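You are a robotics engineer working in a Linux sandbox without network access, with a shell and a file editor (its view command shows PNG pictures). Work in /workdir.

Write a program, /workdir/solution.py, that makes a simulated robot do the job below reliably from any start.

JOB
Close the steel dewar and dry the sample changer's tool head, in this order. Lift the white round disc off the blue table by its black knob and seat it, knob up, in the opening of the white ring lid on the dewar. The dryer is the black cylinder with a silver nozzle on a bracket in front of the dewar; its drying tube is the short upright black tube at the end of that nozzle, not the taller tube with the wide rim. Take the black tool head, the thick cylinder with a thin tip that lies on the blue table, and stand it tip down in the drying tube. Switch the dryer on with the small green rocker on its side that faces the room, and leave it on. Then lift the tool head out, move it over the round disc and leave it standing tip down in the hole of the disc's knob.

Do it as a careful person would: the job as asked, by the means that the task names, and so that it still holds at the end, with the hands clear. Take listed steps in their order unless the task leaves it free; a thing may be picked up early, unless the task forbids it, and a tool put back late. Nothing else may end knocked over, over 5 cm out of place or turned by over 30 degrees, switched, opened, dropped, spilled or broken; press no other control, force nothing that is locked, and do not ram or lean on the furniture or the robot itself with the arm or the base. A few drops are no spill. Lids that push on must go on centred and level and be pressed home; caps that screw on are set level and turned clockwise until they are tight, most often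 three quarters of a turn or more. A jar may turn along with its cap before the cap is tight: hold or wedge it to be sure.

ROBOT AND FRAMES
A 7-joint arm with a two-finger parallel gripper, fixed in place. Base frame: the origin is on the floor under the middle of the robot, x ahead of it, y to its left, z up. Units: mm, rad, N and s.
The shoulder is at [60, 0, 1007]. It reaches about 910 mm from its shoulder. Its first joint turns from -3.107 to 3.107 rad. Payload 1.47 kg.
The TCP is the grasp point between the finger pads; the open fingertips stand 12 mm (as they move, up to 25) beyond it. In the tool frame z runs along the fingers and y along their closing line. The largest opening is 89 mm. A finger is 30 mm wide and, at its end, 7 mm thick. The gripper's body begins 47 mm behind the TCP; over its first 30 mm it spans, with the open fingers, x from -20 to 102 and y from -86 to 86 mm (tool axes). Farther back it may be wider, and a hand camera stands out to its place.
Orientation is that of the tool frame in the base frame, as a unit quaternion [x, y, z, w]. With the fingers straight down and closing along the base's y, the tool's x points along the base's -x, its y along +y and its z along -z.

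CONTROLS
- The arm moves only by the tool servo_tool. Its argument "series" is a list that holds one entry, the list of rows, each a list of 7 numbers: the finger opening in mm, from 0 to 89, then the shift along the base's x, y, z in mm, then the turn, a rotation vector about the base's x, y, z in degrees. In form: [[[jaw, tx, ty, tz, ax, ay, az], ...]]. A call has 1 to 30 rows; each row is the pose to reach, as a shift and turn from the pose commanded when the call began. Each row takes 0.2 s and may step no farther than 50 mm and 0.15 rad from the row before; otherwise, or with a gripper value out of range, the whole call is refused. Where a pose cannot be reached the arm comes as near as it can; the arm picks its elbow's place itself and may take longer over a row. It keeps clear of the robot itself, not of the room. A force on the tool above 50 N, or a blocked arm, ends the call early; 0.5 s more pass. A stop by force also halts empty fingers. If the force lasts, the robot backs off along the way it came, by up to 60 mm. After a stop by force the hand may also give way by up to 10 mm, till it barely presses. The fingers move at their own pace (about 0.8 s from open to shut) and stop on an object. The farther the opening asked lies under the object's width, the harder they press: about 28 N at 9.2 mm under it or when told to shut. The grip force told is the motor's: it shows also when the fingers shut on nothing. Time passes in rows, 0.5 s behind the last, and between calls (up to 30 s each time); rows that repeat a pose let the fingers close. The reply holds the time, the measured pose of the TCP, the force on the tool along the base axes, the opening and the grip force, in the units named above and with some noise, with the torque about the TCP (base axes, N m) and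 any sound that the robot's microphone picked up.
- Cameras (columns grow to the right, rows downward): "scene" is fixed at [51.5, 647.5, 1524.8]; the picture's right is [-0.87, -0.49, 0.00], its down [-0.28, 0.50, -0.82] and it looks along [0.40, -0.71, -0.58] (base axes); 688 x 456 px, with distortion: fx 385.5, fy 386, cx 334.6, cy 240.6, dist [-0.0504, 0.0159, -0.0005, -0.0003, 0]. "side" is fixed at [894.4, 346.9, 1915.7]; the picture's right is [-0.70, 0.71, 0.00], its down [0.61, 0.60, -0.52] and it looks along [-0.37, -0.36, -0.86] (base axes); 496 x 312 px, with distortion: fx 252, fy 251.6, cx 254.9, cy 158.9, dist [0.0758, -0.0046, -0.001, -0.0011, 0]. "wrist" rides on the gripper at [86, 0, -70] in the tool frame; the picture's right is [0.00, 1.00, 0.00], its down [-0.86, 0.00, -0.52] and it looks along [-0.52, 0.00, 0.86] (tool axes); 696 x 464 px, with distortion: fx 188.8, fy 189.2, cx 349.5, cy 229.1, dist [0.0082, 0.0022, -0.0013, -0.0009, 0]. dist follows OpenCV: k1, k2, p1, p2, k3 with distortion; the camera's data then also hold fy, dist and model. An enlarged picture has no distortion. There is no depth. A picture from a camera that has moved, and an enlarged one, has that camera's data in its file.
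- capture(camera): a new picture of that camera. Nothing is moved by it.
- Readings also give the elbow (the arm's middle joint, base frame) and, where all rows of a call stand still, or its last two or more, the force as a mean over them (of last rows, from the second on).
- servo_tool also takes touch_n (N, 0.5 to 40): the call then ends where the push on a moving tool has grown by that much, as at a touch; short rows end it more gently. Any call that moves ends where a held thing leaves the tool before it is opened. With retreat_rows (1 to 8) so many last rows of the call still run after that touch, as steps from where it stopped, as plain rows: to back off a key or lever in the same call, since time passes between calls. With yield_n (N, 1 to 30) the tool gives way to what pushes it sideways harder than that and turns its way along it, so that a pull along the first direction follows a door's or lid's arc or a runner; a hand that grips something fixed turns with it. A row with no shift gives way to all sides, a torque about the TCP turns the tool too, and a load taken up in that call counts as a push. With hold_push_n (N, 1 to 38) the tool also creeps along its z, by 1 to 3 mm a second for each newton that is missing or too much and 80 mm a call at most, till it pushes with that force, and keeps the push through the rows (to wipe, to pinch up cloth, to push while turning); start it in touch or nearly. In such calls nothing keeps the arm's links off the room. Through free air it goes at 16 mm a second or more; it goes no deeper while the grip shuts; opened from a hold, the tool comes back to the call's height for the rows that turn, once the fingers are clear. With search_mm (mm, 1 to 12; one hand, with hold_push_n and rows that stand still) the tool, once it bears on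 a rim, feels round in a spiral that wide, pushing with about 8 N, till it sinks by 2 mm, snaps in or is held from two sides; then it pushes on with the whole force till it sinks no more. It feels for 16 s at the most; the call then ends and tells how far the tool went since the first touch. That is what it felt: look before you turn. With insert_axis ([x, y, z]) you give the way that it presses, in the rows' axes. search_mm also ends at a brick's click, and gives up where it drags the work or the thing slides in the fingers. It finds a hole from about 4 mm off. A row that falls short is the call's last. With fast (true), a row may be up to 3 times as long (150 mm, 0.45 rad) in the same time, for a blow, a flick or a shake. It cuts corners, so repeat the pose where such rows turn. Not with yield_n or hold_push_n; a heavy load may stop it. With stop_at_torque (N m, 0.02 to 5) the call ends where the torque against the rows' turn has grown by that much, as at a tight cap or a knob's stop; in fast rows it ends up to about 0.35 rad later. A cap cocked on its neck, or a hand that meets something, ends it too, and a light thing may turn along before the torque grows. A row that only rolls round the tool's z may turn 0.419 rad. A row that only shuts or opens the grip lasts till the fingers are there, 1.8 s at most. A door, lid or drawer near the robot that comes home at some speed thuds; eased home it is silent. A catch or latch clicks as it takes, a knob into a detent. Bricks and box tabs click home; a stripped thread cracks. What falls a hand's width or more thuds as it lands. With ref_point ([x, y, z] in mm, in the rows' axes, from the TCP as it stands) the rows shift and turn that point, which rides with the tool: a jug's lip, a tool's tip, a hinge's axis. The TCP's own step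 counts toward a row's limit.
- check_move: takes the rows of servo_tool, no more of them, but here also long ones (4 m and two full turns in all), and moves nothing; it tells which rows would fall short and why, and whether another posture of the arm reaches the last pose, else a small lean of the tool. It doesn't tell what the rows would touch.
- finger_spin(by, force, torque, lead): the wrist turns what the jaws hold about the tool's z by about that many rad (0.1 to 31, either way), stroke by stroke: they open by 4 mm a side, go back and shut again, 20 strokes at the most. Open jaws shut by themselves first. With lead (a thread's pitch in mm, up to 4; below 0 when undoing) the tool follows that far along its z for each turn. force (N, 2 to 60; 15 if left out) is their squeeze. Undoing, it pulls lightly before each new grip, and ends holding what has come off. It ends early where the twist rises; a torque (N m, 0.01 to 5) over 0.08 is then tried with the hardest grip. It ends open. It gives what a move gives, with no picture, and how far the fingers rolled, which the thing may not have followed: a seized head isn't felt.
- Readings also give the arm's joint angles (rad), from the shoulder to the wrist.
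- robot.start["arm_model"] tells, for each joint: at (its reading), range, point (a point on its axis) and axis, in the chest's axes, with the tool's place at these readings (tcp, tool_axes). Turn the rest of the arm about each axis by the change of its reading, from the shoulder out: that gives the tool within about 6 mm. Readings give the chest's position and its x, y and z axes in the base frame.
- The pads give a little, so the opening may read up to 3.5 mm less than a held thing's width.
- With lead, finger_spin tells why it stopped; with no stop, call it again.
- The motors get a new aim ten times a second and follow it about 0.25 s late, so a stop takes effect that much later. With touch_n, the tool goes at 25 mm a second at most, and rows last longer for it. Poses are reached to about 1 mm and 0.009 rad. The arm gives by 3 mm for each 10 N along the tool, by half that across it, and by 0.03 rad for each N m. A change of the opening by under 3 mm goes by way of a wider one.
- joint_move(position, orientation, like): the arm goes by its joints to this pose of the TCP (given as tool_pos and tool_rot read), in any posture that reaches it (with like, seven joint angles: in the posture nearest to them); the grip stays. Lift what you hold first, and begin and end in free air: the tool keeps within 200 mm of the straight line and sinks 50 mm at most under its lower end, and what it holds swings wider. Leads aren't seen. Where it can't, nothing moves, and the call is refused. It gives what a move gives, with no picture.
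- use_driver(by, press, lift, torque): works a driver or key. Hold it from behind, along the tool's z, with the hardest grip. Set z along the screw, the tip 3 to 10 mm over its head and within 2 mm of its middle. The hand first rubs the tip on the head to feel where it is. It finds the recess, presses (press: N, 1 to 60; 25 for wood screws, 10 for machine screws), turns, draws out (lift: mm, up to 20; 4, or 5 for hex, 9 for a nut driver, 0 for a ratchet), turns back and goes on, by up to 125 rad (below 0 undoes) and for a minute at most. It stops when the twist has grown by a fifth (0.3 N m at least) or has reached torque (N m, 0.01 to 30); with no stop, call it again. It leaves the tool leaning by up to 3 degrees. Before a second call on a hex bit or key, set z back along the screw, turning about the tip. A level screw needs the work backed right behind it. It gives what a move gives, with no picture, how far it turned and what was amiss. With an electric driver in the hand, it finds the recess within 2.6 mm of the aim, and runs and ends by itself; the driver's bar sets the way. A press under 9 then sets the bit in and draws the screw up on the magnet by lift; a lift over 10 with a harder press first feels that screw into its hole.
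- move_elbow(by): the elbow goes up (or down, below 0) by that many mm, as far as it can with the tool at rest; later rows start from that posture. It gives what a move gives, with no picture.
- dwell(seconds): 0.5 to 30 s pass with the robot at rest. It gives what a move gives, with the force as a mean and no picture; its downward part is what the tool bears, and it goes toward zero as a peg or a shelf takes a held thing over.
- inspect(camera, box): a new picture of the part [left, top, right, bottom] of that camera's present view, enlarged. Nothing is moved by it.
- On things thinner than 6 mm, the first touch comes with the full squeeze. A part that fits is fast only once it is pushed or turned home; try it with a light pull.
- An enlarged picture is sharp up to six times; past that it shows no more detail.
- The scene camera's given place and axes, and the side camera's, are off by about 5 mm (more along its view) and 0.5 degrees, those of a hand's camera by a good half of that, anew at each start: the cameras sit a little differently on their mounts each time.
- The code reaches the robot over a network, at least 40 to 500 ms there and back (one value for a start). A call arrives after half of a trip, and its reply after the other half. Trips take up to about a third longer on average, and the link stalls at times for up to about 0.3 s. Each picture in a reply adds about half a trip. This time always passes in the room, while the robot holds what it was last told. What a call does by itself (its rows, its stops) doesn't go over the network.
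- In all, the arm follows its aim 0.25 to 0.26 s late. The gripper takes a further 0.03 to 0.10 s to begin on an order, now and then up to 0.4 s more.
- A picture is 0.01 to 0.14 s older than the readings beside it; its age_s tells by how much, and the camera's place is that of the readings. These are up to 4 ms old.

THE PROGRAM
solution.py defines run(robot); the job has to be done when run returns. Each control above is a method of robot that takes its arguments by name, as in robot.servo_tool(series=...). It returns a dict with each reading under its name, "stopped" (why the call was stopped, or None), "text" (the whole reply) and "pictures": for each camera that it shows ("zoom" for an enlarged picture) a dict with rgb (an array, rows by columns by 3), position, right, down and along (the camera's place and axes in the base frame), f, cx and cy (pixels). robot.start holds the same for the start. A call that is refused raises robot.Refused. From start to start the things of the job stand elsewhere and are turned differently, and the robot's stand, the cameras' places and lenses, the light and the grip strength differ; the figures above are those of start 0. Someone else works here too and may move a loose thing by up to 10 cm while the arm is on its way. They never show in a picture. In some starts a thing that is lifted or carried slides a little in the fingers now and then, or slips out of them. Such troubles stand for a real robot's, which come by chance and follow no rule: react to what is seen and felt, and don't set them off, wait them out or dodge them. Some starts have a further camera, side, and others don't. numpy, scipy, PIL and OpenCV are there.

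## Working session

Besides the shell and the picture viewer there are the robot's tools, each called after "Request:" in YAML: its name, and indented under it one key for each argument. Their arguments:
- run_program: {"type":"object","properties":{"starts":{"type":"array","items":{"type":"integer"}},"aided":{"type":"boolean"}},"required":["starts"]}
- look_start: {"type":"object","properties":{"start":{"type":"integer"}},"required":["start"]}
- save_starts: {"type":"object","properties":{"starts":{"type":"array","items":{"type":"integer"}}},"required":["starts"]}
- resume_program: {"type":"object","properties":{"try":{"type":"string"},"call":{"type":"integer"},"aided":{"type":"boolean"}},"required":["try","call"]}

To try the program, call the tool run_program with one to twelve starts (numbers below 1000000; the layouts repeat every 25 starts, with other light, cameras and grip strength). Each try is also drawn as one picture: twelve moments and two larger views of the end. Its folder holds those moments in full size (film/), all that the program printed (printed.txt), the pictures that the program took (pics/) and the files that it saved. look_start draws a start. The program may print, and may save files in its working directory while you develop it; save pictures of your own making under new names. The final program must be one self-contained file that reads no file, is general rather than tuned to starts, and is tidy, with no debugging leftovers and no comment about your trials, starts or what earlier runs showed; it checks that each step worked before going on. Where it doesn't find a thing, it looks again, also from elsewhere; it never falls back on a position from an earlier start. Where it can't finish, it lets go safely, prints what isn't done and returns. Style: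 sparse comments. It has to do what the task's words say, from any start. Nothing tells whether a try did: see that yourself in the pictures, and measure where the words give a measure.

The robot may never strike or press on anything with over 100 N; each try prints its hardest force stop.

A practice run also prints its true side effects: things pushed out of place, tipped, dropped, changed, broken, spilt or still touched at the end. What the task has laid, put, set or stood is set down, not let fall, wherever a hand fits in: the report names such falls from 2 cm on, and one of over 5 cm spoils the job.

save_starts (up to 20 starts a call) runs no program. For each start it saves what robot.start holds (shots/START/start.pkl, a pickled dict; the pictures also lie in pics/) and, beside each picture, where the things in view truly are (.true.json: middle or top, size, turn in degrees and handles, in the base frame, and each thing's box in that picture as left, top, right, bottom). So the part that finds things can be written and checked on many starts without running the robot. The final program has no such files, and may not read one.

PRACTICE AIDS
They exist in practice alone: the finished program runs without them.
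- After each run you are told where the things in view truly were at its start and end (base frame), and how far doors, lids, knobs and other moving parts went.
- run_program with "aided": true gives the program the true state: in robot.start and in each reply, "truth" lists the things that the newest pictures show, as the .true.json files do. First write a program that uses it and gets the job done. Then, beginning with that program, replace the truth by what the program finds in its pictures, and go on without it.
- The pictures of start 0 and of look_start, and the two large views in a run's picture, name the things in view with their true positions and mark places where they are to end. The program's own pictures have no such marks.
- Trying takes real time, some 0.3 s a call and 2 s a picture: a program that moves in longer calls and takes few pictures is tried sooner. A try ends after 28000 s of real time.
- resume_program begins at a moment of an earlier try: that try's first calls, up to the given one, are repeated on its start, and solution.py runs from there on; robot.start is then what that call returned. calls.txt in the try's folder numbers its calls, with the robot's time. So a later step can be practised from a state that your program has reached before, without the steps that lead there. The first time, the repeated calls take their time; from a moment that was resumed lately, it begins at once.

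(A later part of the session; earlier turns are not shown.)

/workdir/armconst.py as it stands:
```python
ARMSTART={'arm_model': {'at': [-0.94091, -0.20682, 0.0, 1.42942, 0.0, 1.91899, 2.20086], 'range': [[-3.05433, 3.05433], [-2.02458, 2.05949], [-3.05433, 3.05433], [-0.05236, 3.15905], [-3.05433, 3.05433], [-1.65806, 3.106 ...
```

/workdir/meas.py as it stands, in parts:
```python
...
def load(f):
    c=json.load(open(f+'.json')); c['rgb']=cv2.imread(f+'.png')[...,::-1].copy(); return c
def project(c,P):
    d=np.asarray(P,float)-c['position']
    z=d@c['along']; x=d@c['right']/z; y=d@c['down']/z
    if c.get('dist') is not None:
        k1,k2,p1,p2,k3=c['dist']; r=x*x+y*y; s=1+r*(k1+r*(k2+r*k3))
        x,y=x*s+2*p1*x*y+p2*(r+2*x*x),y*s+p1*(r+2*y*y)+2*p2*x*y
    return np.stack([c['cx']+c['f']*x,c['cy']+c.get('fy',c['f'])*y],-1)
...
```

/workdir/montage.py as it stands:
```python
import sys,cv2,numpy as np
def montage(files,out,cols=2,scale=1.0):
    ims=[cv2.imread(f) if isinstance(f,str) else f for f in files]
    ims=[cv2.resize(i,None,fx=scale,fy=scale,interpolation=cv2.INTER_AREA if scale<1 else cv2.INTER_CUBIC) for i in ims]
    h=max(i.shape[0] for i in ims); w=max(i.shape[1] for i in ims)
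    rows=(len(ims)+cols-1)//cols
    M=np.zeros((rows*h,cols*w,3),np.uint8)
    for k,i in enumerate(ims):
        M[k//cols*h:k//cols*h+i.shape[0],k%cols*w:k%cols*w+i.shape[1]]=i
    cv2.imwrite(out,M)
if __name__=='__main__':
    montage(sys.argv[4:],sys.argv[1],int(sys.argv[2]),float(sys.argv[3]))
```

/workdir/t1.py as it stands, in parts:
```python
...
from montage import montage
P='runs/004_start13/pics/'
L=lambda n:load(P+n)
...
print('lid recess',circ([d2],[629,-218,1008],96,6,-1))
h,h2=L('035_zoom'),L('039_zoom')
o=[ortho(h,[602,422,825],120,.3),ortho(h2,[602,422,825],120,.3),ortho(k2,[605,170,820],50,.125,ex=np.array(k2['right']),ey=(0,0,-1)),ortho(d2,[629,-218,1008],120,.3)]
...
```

```bash
cd /workdir && d=$(ls -d runs/* | tail -1); grep -E "^(PROBE|DOWN|TRUE|grip)" $d/printed.txt | cut -c1-130;  python3 montage.py v/m1.png 4 0.7 $(ls $d/pics/*zoom.png | grep -v 000_)
```

```text
DOWN [0, 0, 0] 0 [ -0.6   0.3 -45.3] [0.2, -0.1, -1.8] [-0.05, 0.0, 0.0]
TRUE [([385.0, -604.0, 975.0], 1)]
grip t 84.7 p [386.7, -603.5, 1057.0] F [-0.1, -0.3, -0.7] T [-0.02, 0.0, 0.0] open 88.6 0.0 q [-1.148, 0.361, -0.012, 1.518, 0.48
TRUE [([379.0, -601.0, 975.0], 6)]
grip t 91.8 p [386.3, -603.8, 1057.1] F [-0.5, -0.3, -0.1] T [0.0, -0.06, 0.01] open 55.6 27.8 q [-1.15, 0.361, -0.012, 1.518, 0.4
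TRUE [([380.0, -601.0, 975.0], 6)]
DOWN [0, 6, 0] 0 [ -0.4   5.8 -43.9] [0.1, -0.2, -1.7] [-0.05, 0.0, 0.0]
TRUE [([379.0, -595.0, 976.0], 6)]
grip t 100.4 p [386.7, -597.9, 1058.2] F [0.3, 0.5, -0.6] T [0.0, 0.0, -0.03] open 88.5 0.1 q [-1.134, 0.335, -0.019, 1.557, 0.485
TRUE [([381.0, -602.0, 975.0], 5)]
grip t 108.0 p [386.9, -597.6, 1058.4] F [-0.5, -0.9, 0.2] T [-0.01, -0.01, -0.02] open 56.0 28.4 q [-1.134, 0.337, -0.019, 1.553,
TRUE [([384.0, -598.0, 975.0], 1)]
DOWN [0, 0, 0] 2 [  0.2   0.2 -43. ] [-0.6, -0.4, -1.6] [-0.04, -0.04, 0.0]
TRUE [([387.0, -605.0, 976.0], 2)]
grip t 116.2 p [392.7, -606.7, 1058.9] F [0.6, -0.4, 0.0] T [-0.01, -0.01, 0.0] open 88.8 0.0 q [-1.114, 0.389, -0.042, 1.464, 0.4
TRUE [([379.0, -601.0, 975.0], 7)]
grip t 123.2 p [392.1, -606.9, 1059.3] F [0.0, -0.6, -0.7] T [-0.1, -0.11, -0.02] open 55.1 27.5 q [-1.114, 0.391, -0.044, 1.461, 
TRUE [([379.0, -600.0, 975.0], 7)]
DOWN [0, 0, 0] 3 [ -0.2   0.2 -42.8] [0.1, -0.7, -2.1] [-0.06, -0.05, -0.01]
TRUE [([380.0, -601.0, 975.0], 5)]
grip t 131.4 p [394.9, -608.4, 1059.0] F [0.3, 0.0, 0.1] T [0.0, 0.02, 0.04] open 88.9 0.2 q [-1.101, 0.408, -0.054, 1.429, 0.424,
TRUE [([379.0, -601.0, 975.0], 7)]
grip t 138.7 p [395.0, -608.1, 1059.4] F [-0.1, -1.1, -0.6] T [-0.11, 0.11, 0.03] open 55.2 27.6 q [-1.1, 0.405, -0.056, 1.433, 0.
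TRUE [([379.0, -600.0, 975.0], 7)]
DOWN [0, 0, 0] 4 [  0.2  -0.4 -42.3] [-0.9, -0.1, -2.1] [-0.03, -0.03, 0.0]
TRUE [([381.0, -601.0, 975.0], 5)]
grip t 148.2 p [397.5, -610.1, 1059.8] F [0.7, 0.6, -0.3] T [-0.02, 0.0, -0.02] open 88.8 0.1 q [-1.089, 0.431, -0.066, 1.386, 0.4
TRUE [([379.0, -602.0, 975.0], 6)]
grip t 155.5 p [397.0, -610.4, 1060.1] F [0.7, -0.3, 2.0] T [0.03, -0.03, -0.01] open 55.3 27.5 q [-1.091, 0.429, -0.068, 1.386, 0
TRUE [([380.0, -601.0, 975.0], 6)]
DOWN [0, 0, 0] 6 [  1.3   0.8 -41.6] [-0.4, 0.4, -1.1] [-0.01, -0.06, -0.04]
TRUE [([384.0, -601.0, 975.0], 3)]
grip t 163.4 p [404.0, -612.6, 1059.4] F [0.0, -0.1, -0.6] T [0.01, 0.01, 0.0] open 88.7 0.2 q [-1.079, 0.478, -0.079, 1.3, 0.384,
TRUE [([386.0, -602.0, 975.0], 0)]
grip t 170.4 p [404.0, -612.5, 1059.4] F [-0.3, 1.0, -0.4] T [0.0, -0.01, 0.06] open 55.1 28.0 q [-1.077, 0.478, -0.079, 1.3, 0.38
TRUE [([386.0, -602.0, 975.0], 0)]
```

View /workdir/v/m1.png

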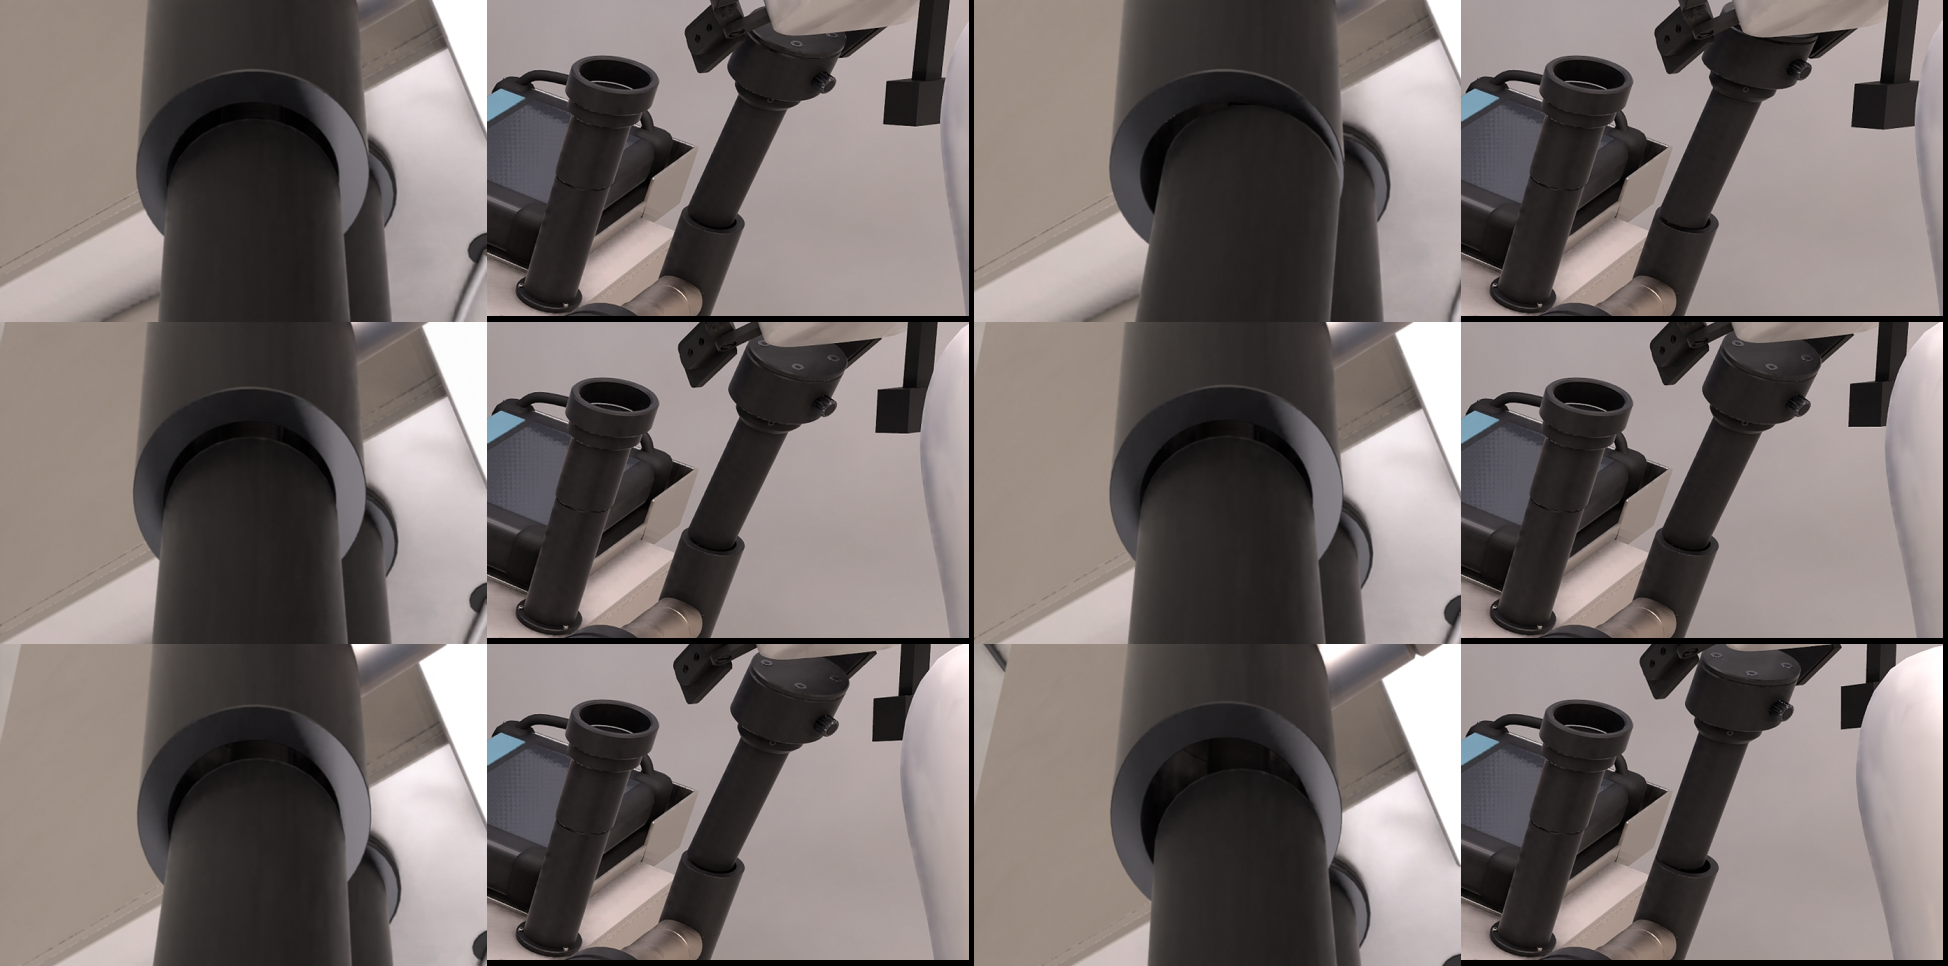

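```bash
cd /workdir && cat > t2.py <<'E'
from meas import *
from montage import montage
P='runs/004_start13/pics/'
h=load(P+'035_zoom')
az=np.radians(30); t=np.radians(7)
a=np.array([np.cos(az)*np.cos(t),np.sin(az)*np.cos(t),-np.sin(t)]); n=np.array([np.sin(az),-np.cos(az),0])
end=np.array([602.4,421.3,820.6])-a*92.5
print(end)
res=.125
s=np.arange(-10,195,res); w=np.arange(-40,40,res); S,W=np.meshgrid(s,w)
uv=project(h,end+S[...,None]*a+W[...,None]*n).astype(np.float32)
im=cv2.remap(h['rgb'],uv[...,0],uv[...,1],cv2.INTER_CUBIC)
im=np.clip(255*(im[...,::-1]/150.)**.7,0,255).astype(np.uint8).copy()
for x in range(0,190,10):
    cv2.line(im,(int((x+10)/res),0),(int((x+10)/res),30),(0,255,255),1); cv2.putText(im,str(x),(int((x+10)/res)+2,25),0,.5,(0,255,255))
for y in range(-30,40,10): cv2.line(im,(0,int((y+40)/res)),(20,int((y+40)/res)),(0,255,255),1)
print(h['position'],(np.array(h['position'])-end)@a,(np.array(h['position'])-end)@n)
h2=load('runs/010_start13/pics/'+sorted(f for f in __import__('os').listdir('runs/010_start13/pics') if 'zoom.png' in f)[5][:-4])
end=np.array([384,-606,1067.]); a=np.array([0,0,-1.]); n=np.cross(a,np.array(h2['position'])-end); n/=np.linalg.norm(n)
uv=project(h2,end+S[...,None]*a+W[...,None]*n).astype(np.float32)
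im2=cv2.remap(h2['rgb'],uv[...,0],uv[...,1],cv2.INTER_CUBIC)
im2=np.clip(255*(im2[...,::-1]/150.)**.7,0,255).astype(np.uint8).copy()
print(h2['position'])
montage([im,im2],'v/m1.png',1)
E
python3 t2.py
```

```text
[522.88975819 375.39474049 831.87291426]
[603.9, 421.1, 1084.2] 61.56534173586381 0.9232050807568906
[52.0, 498.1, 1524.5]
```

View /workdir/v/m1.png

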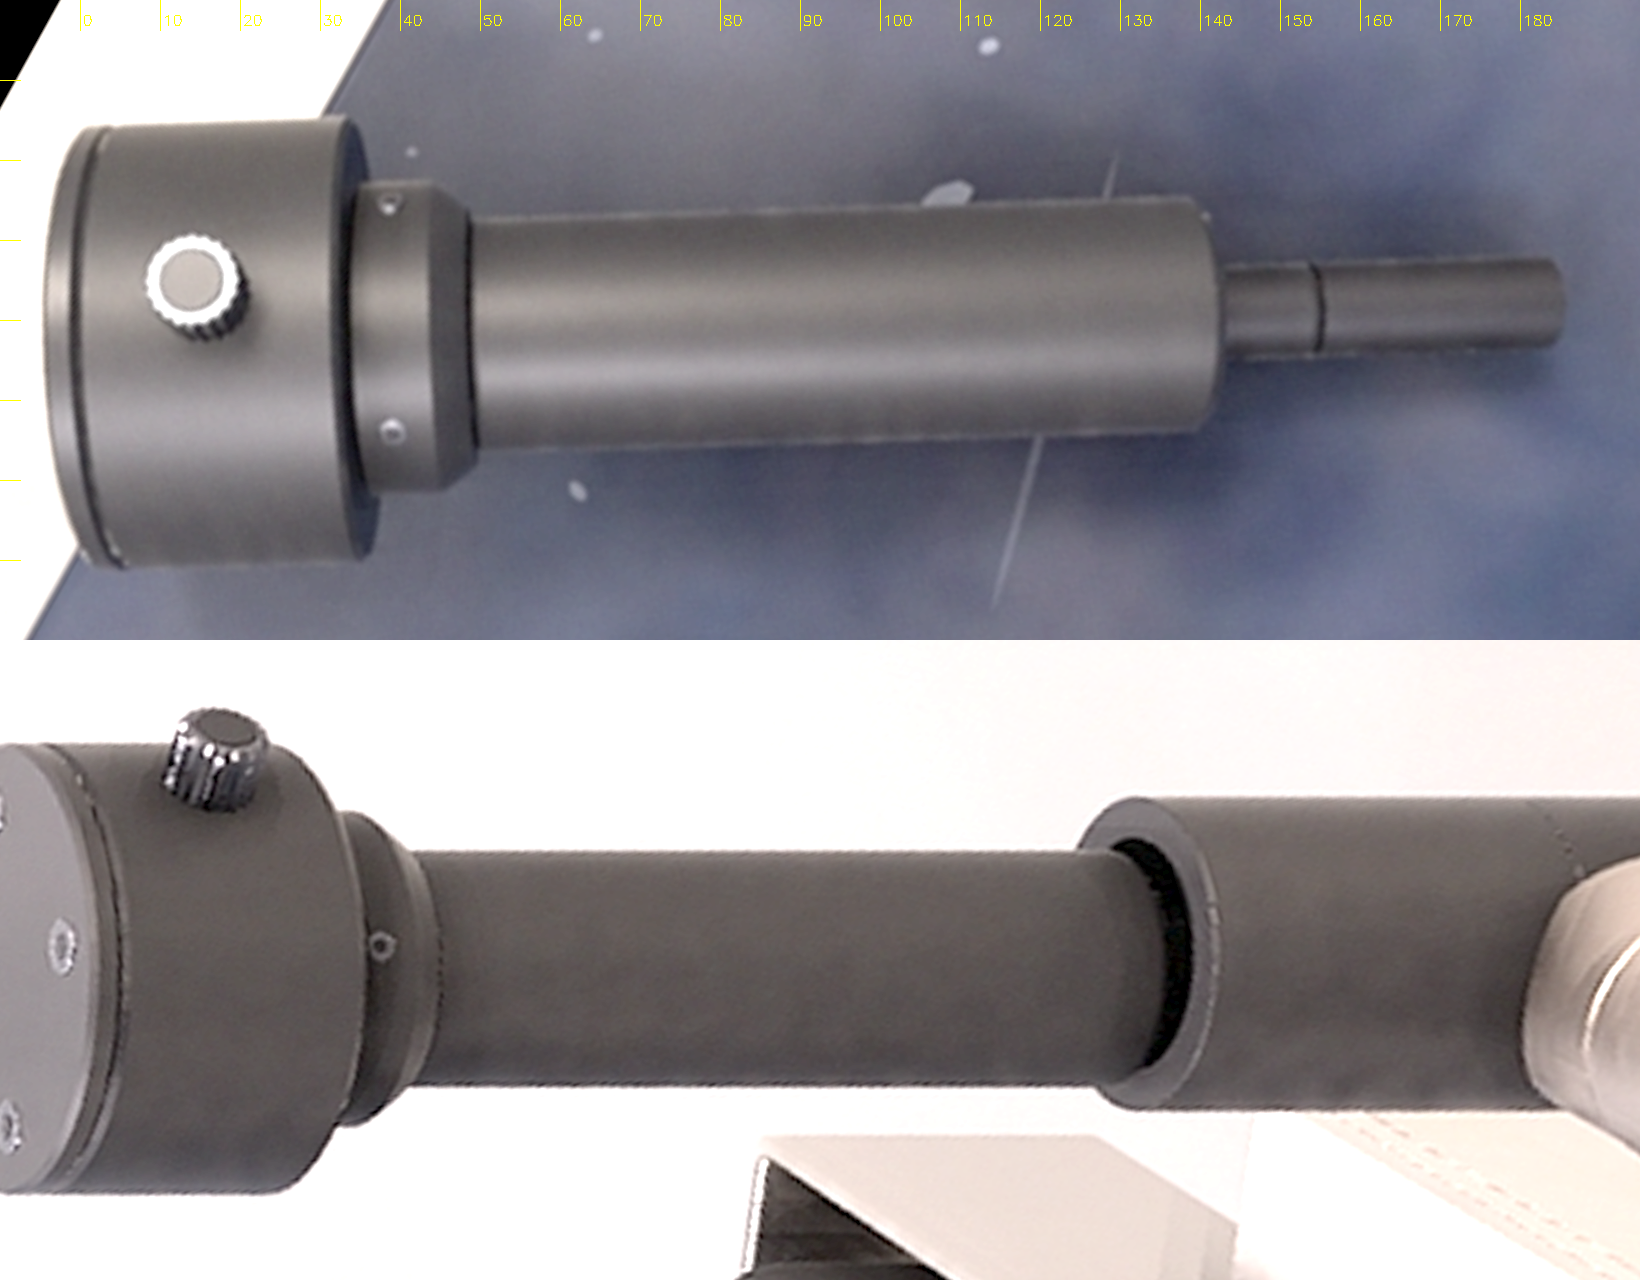

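```bash
cd /workdir && cat > t3.py <<'E'
import cv2,numpy as np,pickle
from montage import montage
ims=[]
for i in range(40):
    s=pickle.load(open(f'shots/{i}/start.pkl','rb')); im=s['pictures']['wrist']['rgb'][...,::-1]
    c=cv2.resize(im[250:410,220:480],None,fx=1.4,fy=1.4,interpolation=cv2.INTER_CUBIC).copy()
    for x in (265,433): cv2.drawMarker(c,(int((x-220)*1.4),int((265-250)*1.4)),(0,0,255),0,12,1)
    cv2.line(c,(0,int(140*1.4)),(400,int(140*1.4)),(0,0,255),1)
    cv2.putText(c,str(i),(170,20),0,.6,(0,255,0),2)
    ims.append(c)
montage(ims,'v/m1.png',5)
E
python3 t3.py
```

```text
(no output)
```

View /workdir/v/m1.png

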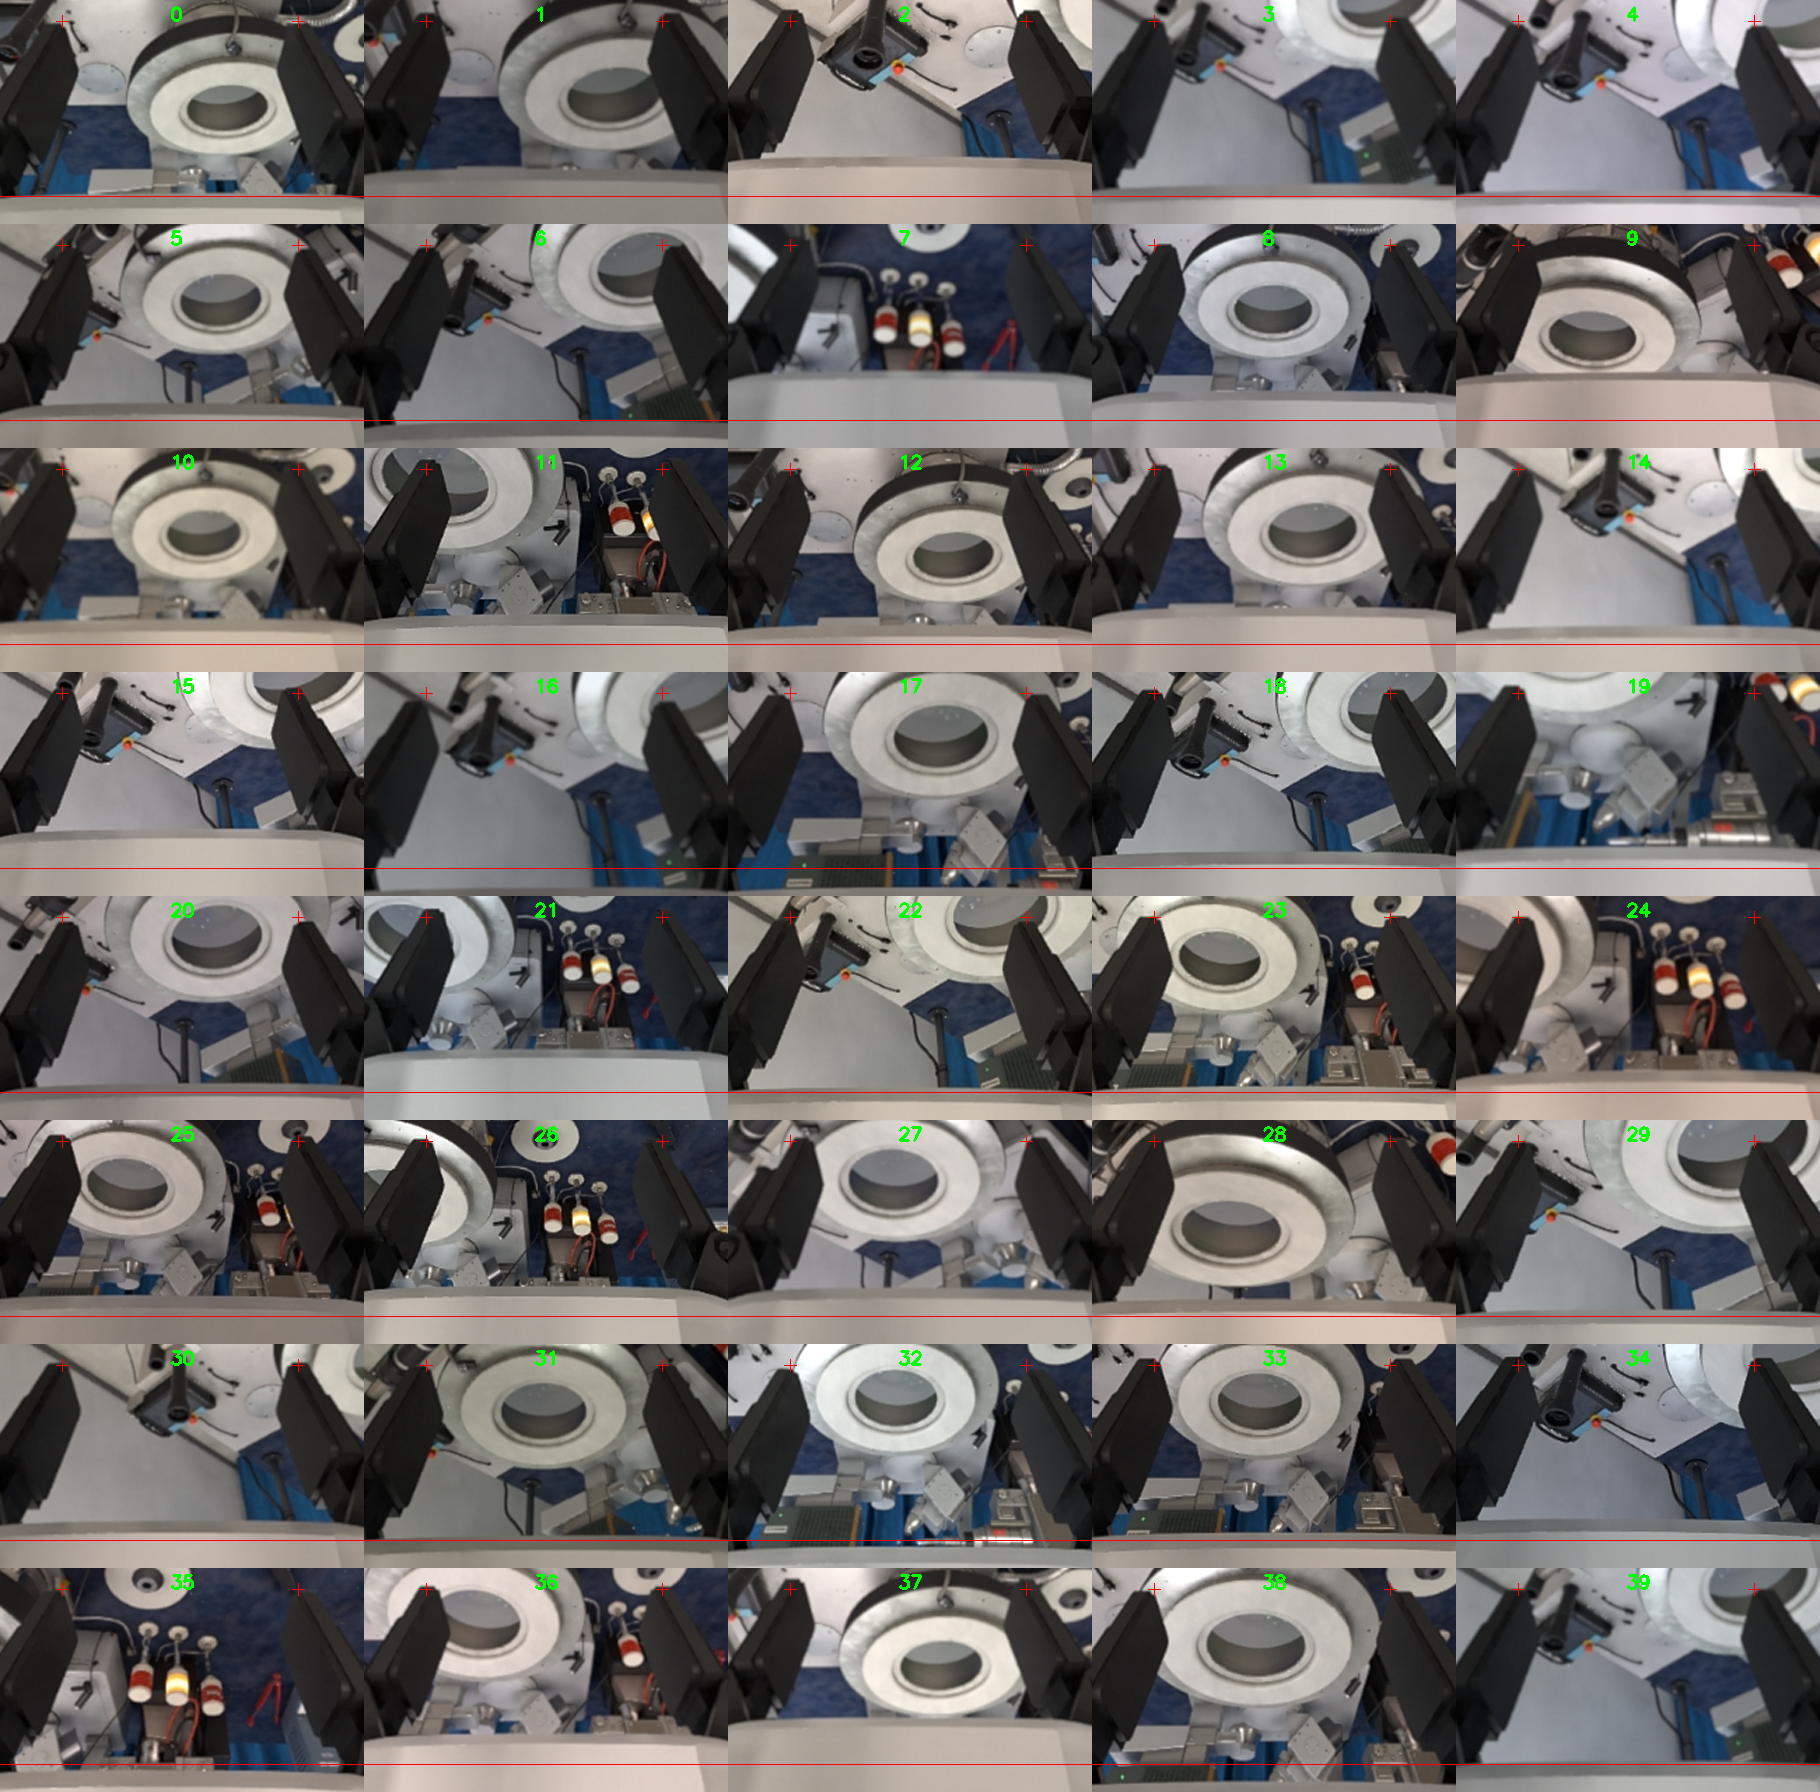

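```bash
mkdir -p /workdir/src && cd /workdir && cat > src/a_base.py <<'E'
"""Close the dewar, dry the tool head and stand it in the disc. Units: mm, degrees, N."""
import cv2
import numpy as np
from scipy.ndimage import gaussian_filter1d, map_coordinates
from scipy.optimize import least_squares
from scipy.signal import fftconvolve
from scipy.spatial.transform import Rotation

UP = np.array([0.0, 0.0, 1.0])
OPEN, SHUT = 89.0, 0.0


class Trouble(Exception):
    """A step did not work out."""


def unit(v):
    v = np.asarray(v, float)
    return v / np.linalg.norm(v, axis=-1, keepdims=True)


def norm(v):
    return float(np.linalg.norm(v))


def turn(vector):
    return Rotation.from_rotvec(vector, degrees=True).as_matrix()


def turn_vector(matrix):
    return Rotation.from_matrix(matrix).as_rotvec(degrees=True)


def bearing(v):
    return float(np.degrees(np.arctan2(v[1], v[0])))


def heading(azimuth):
    return turn(azimuth * UP)[:, 0]


def angle(a, b):
    return float(np.degrees(np.arccos(np.clip(unit(a) @ unit(b), -1, 1))))


def wrap(degrees):
    return (degrees + 180) % 360 - 180


def swing(a, b):
    """The shortest rotation that takes direction a to direction b."""
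    axis = np.cross(a, b)
    return turn(unit(axis) * angle(a, b)) if norm(axis) > 1e-9 else np.eye(3)


def aim(azimuth, tilt, roll=0.0):
    """Fingers tilted from straight down toward the azimuth; unrolled, the camera is on top."""
    return turn(azimuth * UP) @ turn([0, -tilt, 0]) @ np.diag([1.0, -1.0, -1.0]) @ turn(roll * UP)


def at_height(point, z):
    return np.array([point[0], point[1], z])


def fingertip(opening):
    """How far the fingertips stand beyond the TCP."""
    return float(np.interp(opening, [0, 28, 57, 72, 80, 89], [24.4, 25, 21.9, 18.1, 15.7, 12.4]))

E
cat > src/b_arm.py <<'E'

class Kinematics:
    def __init__(self, start):
        model = start["arm_model"]
        chest, origin = np.array(start["chest axes"]).T, np.array(start["chest position"])
        self.zero = np.array(model["at"])
        self.low, self.high = np.array(model["range"]).T
        self.points = np.array(model["point"]) @ chest.T + origin
        self.axes = unit(np.array(model["axis"]) @ chest.T)
        self.tcp = chest @ model["tcp"] + origin
        self.rot = Rotation.from_matrix(chest @ np.array(model["tool_axes"]).T).as_matrix()
        self.shoulder = self.points[0]

    def forward(self, q):
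        steps = Rotation.from_rotvec(self.axes * (q - self.zero)[:, None]).as_matrix()
        rot, shift, points, axes = np.eye(3), np.zeros(3), [], []
        for point, axis, step in zip(self.points, self.axes, steps):
            points.append(rot @ point + shift)
            axes.append(rot @ axis)
            shift = shift + rot @ (point - step @ point)
            rot = rot @ step
        return rot @ self.tcp + shift, rot @ self.rot, np.array(points), np.array(axes)

    def _strain(self, q):
        """Residuals that favour an upright elbow, a plain wrist and room to the joints' ends."""
        room = np.minimum(q - self.low, self.high - q)
        stretch = max(0.0, 1.0 - q[3])
        return np.r_[q[2], 0.35 * q[4], 3 * np.maximum(0, 0.4 - room), 3 * stretch]

    def posture(self, pos, rot, near):
        """The most comfortable joint angles for a pose and their cost, or (None, inf)."""
        def residuals(q):
            p, r = self.forward(q)[:2]
            return np.r_[p - pos, 4 * turn_vector(r @ rot.T), self._strain(q)]

        azimuth = np.radians(bearing(pos - self.shoulder))
        best = None, np.inf
        for roll in (0.0, 2.2, -2.2):
            seed = np.clip([azimuth, 0.3, 0, 1.6, 0, 0.9, roll], self.low + 0.1, self.high - 0.1)
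            fit = least_squares(residuals, seed, bounds=(self.low, self.high), max_nfev=40, ftol=1e-4)
            cost = norm(fit.fun[6:]) ** 2 + 0.002 * norm(fit.x - near) ** 2
            if norm(fit.fun[:6]) < 1.5 and cost < best[1]:
                best = fit.x, cost
        return best


class Arm:
    def __init__(self, robot):
        self.robot = robot
        self.state = robot.start
        self.model = Kinematics(robot.start)
        self.jaw = OPEN
        self.heard = ""

    @property
    def pos(self):
        return np.array(self.state["tool_pos"], float)

    @property
    def rot(self):
        return Rotation.from_quat(self.state["tool_rot"]).as_matrix()

    @property
    def joints(self):
        return np.array(self.state["joint angles"], float)

    @property
    def opening(self):
        return self.state["opening"]

    def radial(self, point):
        return bearing(point - self.model.shoulder)

    def _note(self, reply):
        self.state = reply
        self.heard += " ".join(line for line in reply["text"].splitlines() if line.startswith("heard"))
        return reply["stopped"]

    def _rows(self, poses, **options):
        """Passes through the poses, one a row. Returns why it stopped early, or None."""
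        for first in range(0, len(poses), 30):
            rows = [[self.jaw, *(p - self.pos), *turn_vector(r @ self.rot.T)] for p, r in poses[first:first + 30]]
            stopped = self._note(self.robot.servo_tool(series=[np.array(rows).tolist()], **options))
            if stopped:
                return stopped
        return None

    def line(self, pos, rot=None, step=25.0, touch=None):
        """Moves the TCP straight to a pose. Returns why it stopped early, or None."""
        start, first = self.pos, self.rot
        twist = np.zeros(3) if rot is None else turn_vector(rot @ first.T)
        count = int(max(norm(pos - start) / step, norm(twist) / 5)) + 1
        poses = [(start + (pos - start) * k, turn(twist * k) @ first) for k in np.arange(1, count + 1) / count]
        return self._rows(poses, **({"touch_n": touch} if touch else {}))

    def move(self, pos, rot=None, step=25.0):
        """A straight move through free air that has to arrive."""
        rot = self.rot if rot is None else rot
        stopped = self.line(pos, rot, step)
        if stopped:
            raise Trouble("a move was stopped: " + stopped)
        if not self._is_at(pos, rot):
            self.travel(pos, rot)

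    def _is_at(self, pos, rot):
        return norm(pos - self.pos) < 6 and norm(turn_vector(rot @ self.rot.T)) < 2.5

    def travel(self, pos, rot):
        """Goes by the joints, in short legs, to a comfortable posture at the pose."""
        start = self.joints
        goal = self.model.posture(pos, rot, start)[0]
        if goal is None:
            raise Trouble("a pose is out of reach")
        change = goal - start
        legs = int(abs(change[0] + change[2]) / 0.9) + 1
        for leg in range(1, legs + 1):
            q = start + change * leg / legs
            p, r = (pos, rot) if leg == legs else self.model.forward(q)[:2]
            try:
                stopped = self._note(self.robot.joint_move(
                    position=p.tolist(), orientation=Rotation.from_matrix(r).as_quat().tolist(), like=q.tolist()))
            except self.robot.Refused:
                count = int(np.abs(q - self.joints).sum() / 0.06) + 2
                path = np.linspace(self.joints, q, count)[1:]
                stopped = self._rows([self.model.forward(k)[:2] for k in path])
            if stopped:
                raise Trouble("a move was stopped: " + stopped)
        if not self._is_at(pos, rot):
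            self.line(pos, rot)
        if not self._is_at(pos, rot):
            raise Trouble("the arm fell short of a pose")

    def within_reach(self, pos, rot):
        """The position, drawn toward the robot until the elbow stays well bent."""
        inward = -heading(self.radial(pos))
        for pull in range(0, 300, 30):
            q = self.model.posture(pos + pull * inward, rot, self.joints)[0]
            if q is not None and q[3] > 1.0:
                break
        return pos + pull * inward

    def grip(self, opening):
        self.jaw = float(opening)
        self._rows([(self.pos, self.rot)])

    def rest(self, seconds):
        self._note(self.robot.dwell(seconds=seconds))

    def weight(self):
        self.rest(0.8)
        return -self.state["mean force"][2]

E
cat > src/dev_spy.py <<'E'

import pickle as _pickle
class Spy:
    def __init__(self, robot):
        self.r = robot; self.Refused = robot.Refused; self.start = dict(robot.start); self.n = 0; self.log = []
        if 'arm_model' not in self.start: self.start.update(ARMSTART)
        self.truth = {t['name']: t for t in robot.start.get('truth', [])}
        self.tag = 'start'; self.last = robot.start
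        self._keep('start', {}, robot.start)
    def _keep(self, name, kw, o):
        self.log.append(dict(call=name, tag=self.tag, kw={k: v for k, v in kw.items() if k != 'series'}, out={k: v for k, v in o.items() if k != 'pictures'},
                             pics={k: {**{a: b for a, b in p.items() if a != 'rgb'}, 'png': cv2.imencode('.jpg', p['rgb'], [1, 98, cv2.IMWRITE_JPEG_SAMPLING_FACTOR, cv2.IMWRITE_JPEG_SAMPLING_FACTOR_444])[1] if SAVE_PICS else None} for k, p in o.get('pictures', {}).items()}, last={k: v for k, v in self.last.items() if k not in ('pictures', 'truth')}))
    def save(self): _pickle.dump(self.log, open('log.pkl', 'wb'))
    def __getattr__(self, name):
        def call(**kw):
            self.n += 1
            try: o = getattr(self.r, name)(**kw)
            except self.r.Refused as e:
                print('#%d %s REFUSED %s' % (self.n, name, e)); raise
            self.truth.update({t['name']: t for t in o.get('truth', [])})
            if 'tool_pos' in o:
                self.last = o
                extra = [l for l in o['text'].splitlines() if l.startswith(('heard', 'out of'))]
                print('#%d %s t=%.0f p=%s F=%s o=%s q=%s %s %s' % (self.n, name[:5], o['t'], o['tool_pos'], o['ft_force'], o['opening'], np.round(o['joint angles'], 2).tolist(), (o['stopped'] or '')[:90], extra or ''))
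            self._keep(name, kw, o)
            return o
        return call
SAVE_PICS = False
E
cat > src/aided_main.py <<'E'

def run(robot):
    robot = Spy(robot)
    try: aided(robot)
    except Trouble as e: print('TROUBLE', e)
    finally: robot.save()

def aided(robot):
    arm = Arm(robot); T = robot.truth
    CAM = np.array([86.3, 0, -70.4]); AX = np.array([[0, 1, 0], [-.8557, 0, -.5175], [-.5175, 0, .8557]])
    def shot(tag, p=None, size=None):
        robot.tag = tag
        if p is None: return robot.capture(camera='wrist')
        P = np.atleast_2d(p); d = ((P - arm.pos) @ arm.rot - CAM) @ AX.T
        uv = d[:, :2] / d[:, 2:] * 189 + [349.5, 229.1]; r = size * 189 / d[:, 2:] * np.linalg.norm(d, axis=1, keepdims=True) / d[:, 2:]
        box = np.clip(np.r_[(uv - r).min(0), (uv + r).max(0)], 0, [695, 463, 695, 463])
        return robot.inspect(camera='wrist', box=[int(v) for v in box])
    def true(n):
        t = T[n]; print('   TRUE', n, t.get('centre'), t.get('tilt'), t.get('yaw')); return np.array(t.get('centre', t.get('top')), float)
    def view(target, rot, dist, up=0):
        a = np.radians(31.2 - up); return target - dist * rot @ [-np.sin(a), 0, np.cos(a)] - rot @ CAM
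    D = true('ring lid seat'); yaw = T['ring lid seat']['yaw'] + 90; S = turn(yaw * UP)
    for k, (tilt, roll, dist) in enumerate([(40, 0, 240), (40, 80, 240), (40, -80, 240), (68, 0, 270)][::-1]):
        R = aim(arm.radial(D), tilt, roll); arm.travel(D - R[:, 2] * dist + (60 * UP if tilt > 60 else 0), R)
        if roll == 0: shot('lidwide%d' % k)
        shot('lid%d' % k, D, 175)
    tube = at_height(D + S @ [-244, -386, 0], 927.5)
    R = aim(arm.radial(tube), 42); arm.travel(view(tube, R, 300), R)
    shot('tubewide'); shot('tube0', tube, 80)
    K = at_height(D + S @ [0, 400, 0], 808)
    R = aim(arm.radial(K), 31); arm.travel(view(K, R, 400), R)
    shot('tablewide')
    for attempt in range(3):
        K = at_height(true('round disc'), 808)
        R = aim(yaw + 90, 3)
        arm.travel(K + [0, 0, 290] + S @ [-30, 0, 0], R)
        arm.jaw = 80; arm.move(K + [0, 0, 110] - R[:, 2] * 18.5, R)
        shot('dischover', K, 120)
        K = at_height(true('round disc'), 808)
        arm.move(K + [0, 0, 30] - R[:, 2] * 18.5, R)
        arm.line(K - [0, 0, 8] - R[:, 2] * 18.5, R, step=3, touch=3)
        shot('discdown', K, 110)
        if norm(true('round disc')[:2] - K[:2]) > 4:
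            arm.move(arm.pos + 100 * UP); continue
        arm.line(arm.pos + 2.3 * UP, R); arm.grip(0)
        try:
            arm.move(arm.pos + 15 * UP, step=4); print('weight', arm.weight())
            shot('discheld', arm.pos + R[:, 2] * 18.5, 110); true('round disc')
            away = max(0, 350 - norm((K - D)[:2])) * unit(at_height(K - D, 0))
            arm.move(arm.pos + away + 20 * UP)
            arm.move(at_height(arm.pos, 1085))
            R = aim(arm.radial(D), 3); true('round disc')
            arm.travel(arm.within_reach(at_height(D, 1085), R), R)
            arm.move(D + [0, 0, 8 + 22] - R[:, 2] * 18.5, R)
            shot('discabove', arm.pos + R[:, 2] * 18.5, 110)
            off = true('round disc') - arm.pos
            arm.move(at_height(D - off, arm.pos[2]), R)
            arm.line(arm.pos - 28 * UP, R, step=2, touch=4)
            shot('discin', D, 110); true('round disc')
            arm.grip(82); arm.move(arm.pos + 25 * UP)
            arm.jaw = 89
            R = aim(arm.radial(D), 38); arm.move(view(D, R, 270), R)
            shot('discseated', D, 120); true('round disc')
            break
        except Trouble as e:
            print('LOST', e); arm.rest(1); shot('lost'); robot.capture(camera='scene'); true('round disc')
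            arm.grip(89); arm.move(at_height(arm.pos, 1100))
    H = at_height(D + S @ [-27, 640, 0], 820)
    R = aim(arm.radial(H), 35); arm.travel(view(H, R, 380), R)
    shot('toolwide'); shot('toolzoom', H, 130)
    def hold(tag):
        c = arm.pos + arm.rot @ [0, 0, 5]; a = arm.rot @ [np.sin(np.radians(40)), 0, np.cos(np.radians(40))]
        shot(tag, [c + a * 10, c + a * 170], 30)
    def insert(hole, tag):
        R = aim(arm.radial(hole) - 20, 40, 180)
        arm.travel(arm.within_reach(at_height(hole, 1250), R), R)
        arm.move(hole + [0, 0, 175 + (60 if tag == 'tube' else 35)], R)
        hold(tag + 'above'); c = true('tool head'); off = c - arm.pos - 92.5 * UP
        arm.move(hole + 10 * UP - off, R)
        hold(tag + 'near'); true('tool head')
        arm.line(hole - 52 * UP - off, R, step=3, touch=4)
        hold(tag + 'in'); true('tool head')
        arm.grip(89); arm.rest(1); true('tool head')
        g = arm.pos
        arm.move(g - R[:, 2] * 30 - heading(bearing(R[:, 2])) * 45, R)
        shot(tag + 'stands', [hole, hole + 130 * UP], 45); true('tool head')
        return g, R
    for attempt in range(3):
        H = true('tool head'); az = T['tool head']['yaw'] + 90 + 31
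        a = heading(az) * np.cos(np.radians(7)) - UP * np.sin(np.radians(7))
        R = aim(az, 43); g = at_height(H - a * 76.5, 830) - R[:, 2] * 5
        arm.travel(g - R[:, 2] * 80, R)
        shot('toolpre', [H - a * 90, H + a * 90], 35)
        if norm(true('tool head') - H) > 3: continue
        arm.line(g, R, step=10, touch=5)
        hold('toolat')
        if norm(true('tool head') - H) > 3:
            arm.move(g - R[:, 2] * 80); continue
        arm.grip(0)
        try:
            arm.move(arm.pos + 30 * UP, step=6); print('weight', arm.weight())
            hold('toolheld'); true('tool head')
            arm.move(arm.pos + 150 * UP)
            arm.travel(arm.within_reach(at_height(arm.pos, 1230), R), R)
            g, R = insert(tube, 'tube')
            break
        except Trouble as e:
            print('LOST', e); arm.rest(1); shot('lost'); robot.capture(camera='scene'); true('tool head')
            arm.grip(89); arm.move(at_height(arm.pos, max(arm.pos[2], 1000)))
    back, Rt = arm.pos, R
    arm.move(back + S @ [-100, 0, 50]); arm.grip(0)
    SW = at_height(D + S @ [-285, -230, 0], 863)
    R = aim(yaw - 12, 55); e = R @ [15, 0, 24.4]; out = -heading(yaw)
    arm.travel(SW + 90 * out + 200 * UP - e, R)
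    shot('switchwide'); shot('switch0', SW, 70)
    arm.move(SW + 70 * out + 6 * UP - e, R)
    shot('switch1', SW, 45)
    arm.move(SW + 12 * out + 6 * UP - e, R)
    arm.line(SW - 8 * out + 6 * UP - e, R, step=1.5, touch=6)
    arm.move(SW + 70 * out + 6 * UP - e, R)
    shot('switch2', SW, 45); print('SWITCH', T.get('dryer switch', {}).get('now'))
    arm.move(SW + 90 * out + 200 * UP - e, R); arm.grip(89)
    arm.travel(back + S @ [-100, 0, 50], Rt); arm.move(back, Rt)
    shot('tubestands2', [tube, tube + 130 * UP], 45); c = true('tool head')
    g = g + at_height((c - tube) * 1.8, 0)
    arm.line(g, Rt, step=10, touch=5); hold('regrip'); arm.grip(0)
    arm.move(arm.pos + 70 * UP, step=8); hold('toolheld2'); true('tool head')
    arm.move(arm.within_reach(at_height(arm.pos, 1250), Rt))
    insert(at_height(true('round disc'), 1039), 'knob')
    arm.move(arm.pos + 60 * UP - heading(bearing(arm.rot[:, 2])) * 60)
E
cat src/a_base.py src/b_arm.py armconst.py src/dev_spy.py src/aided_main.py > solution.py
```

```text
(no output)
```

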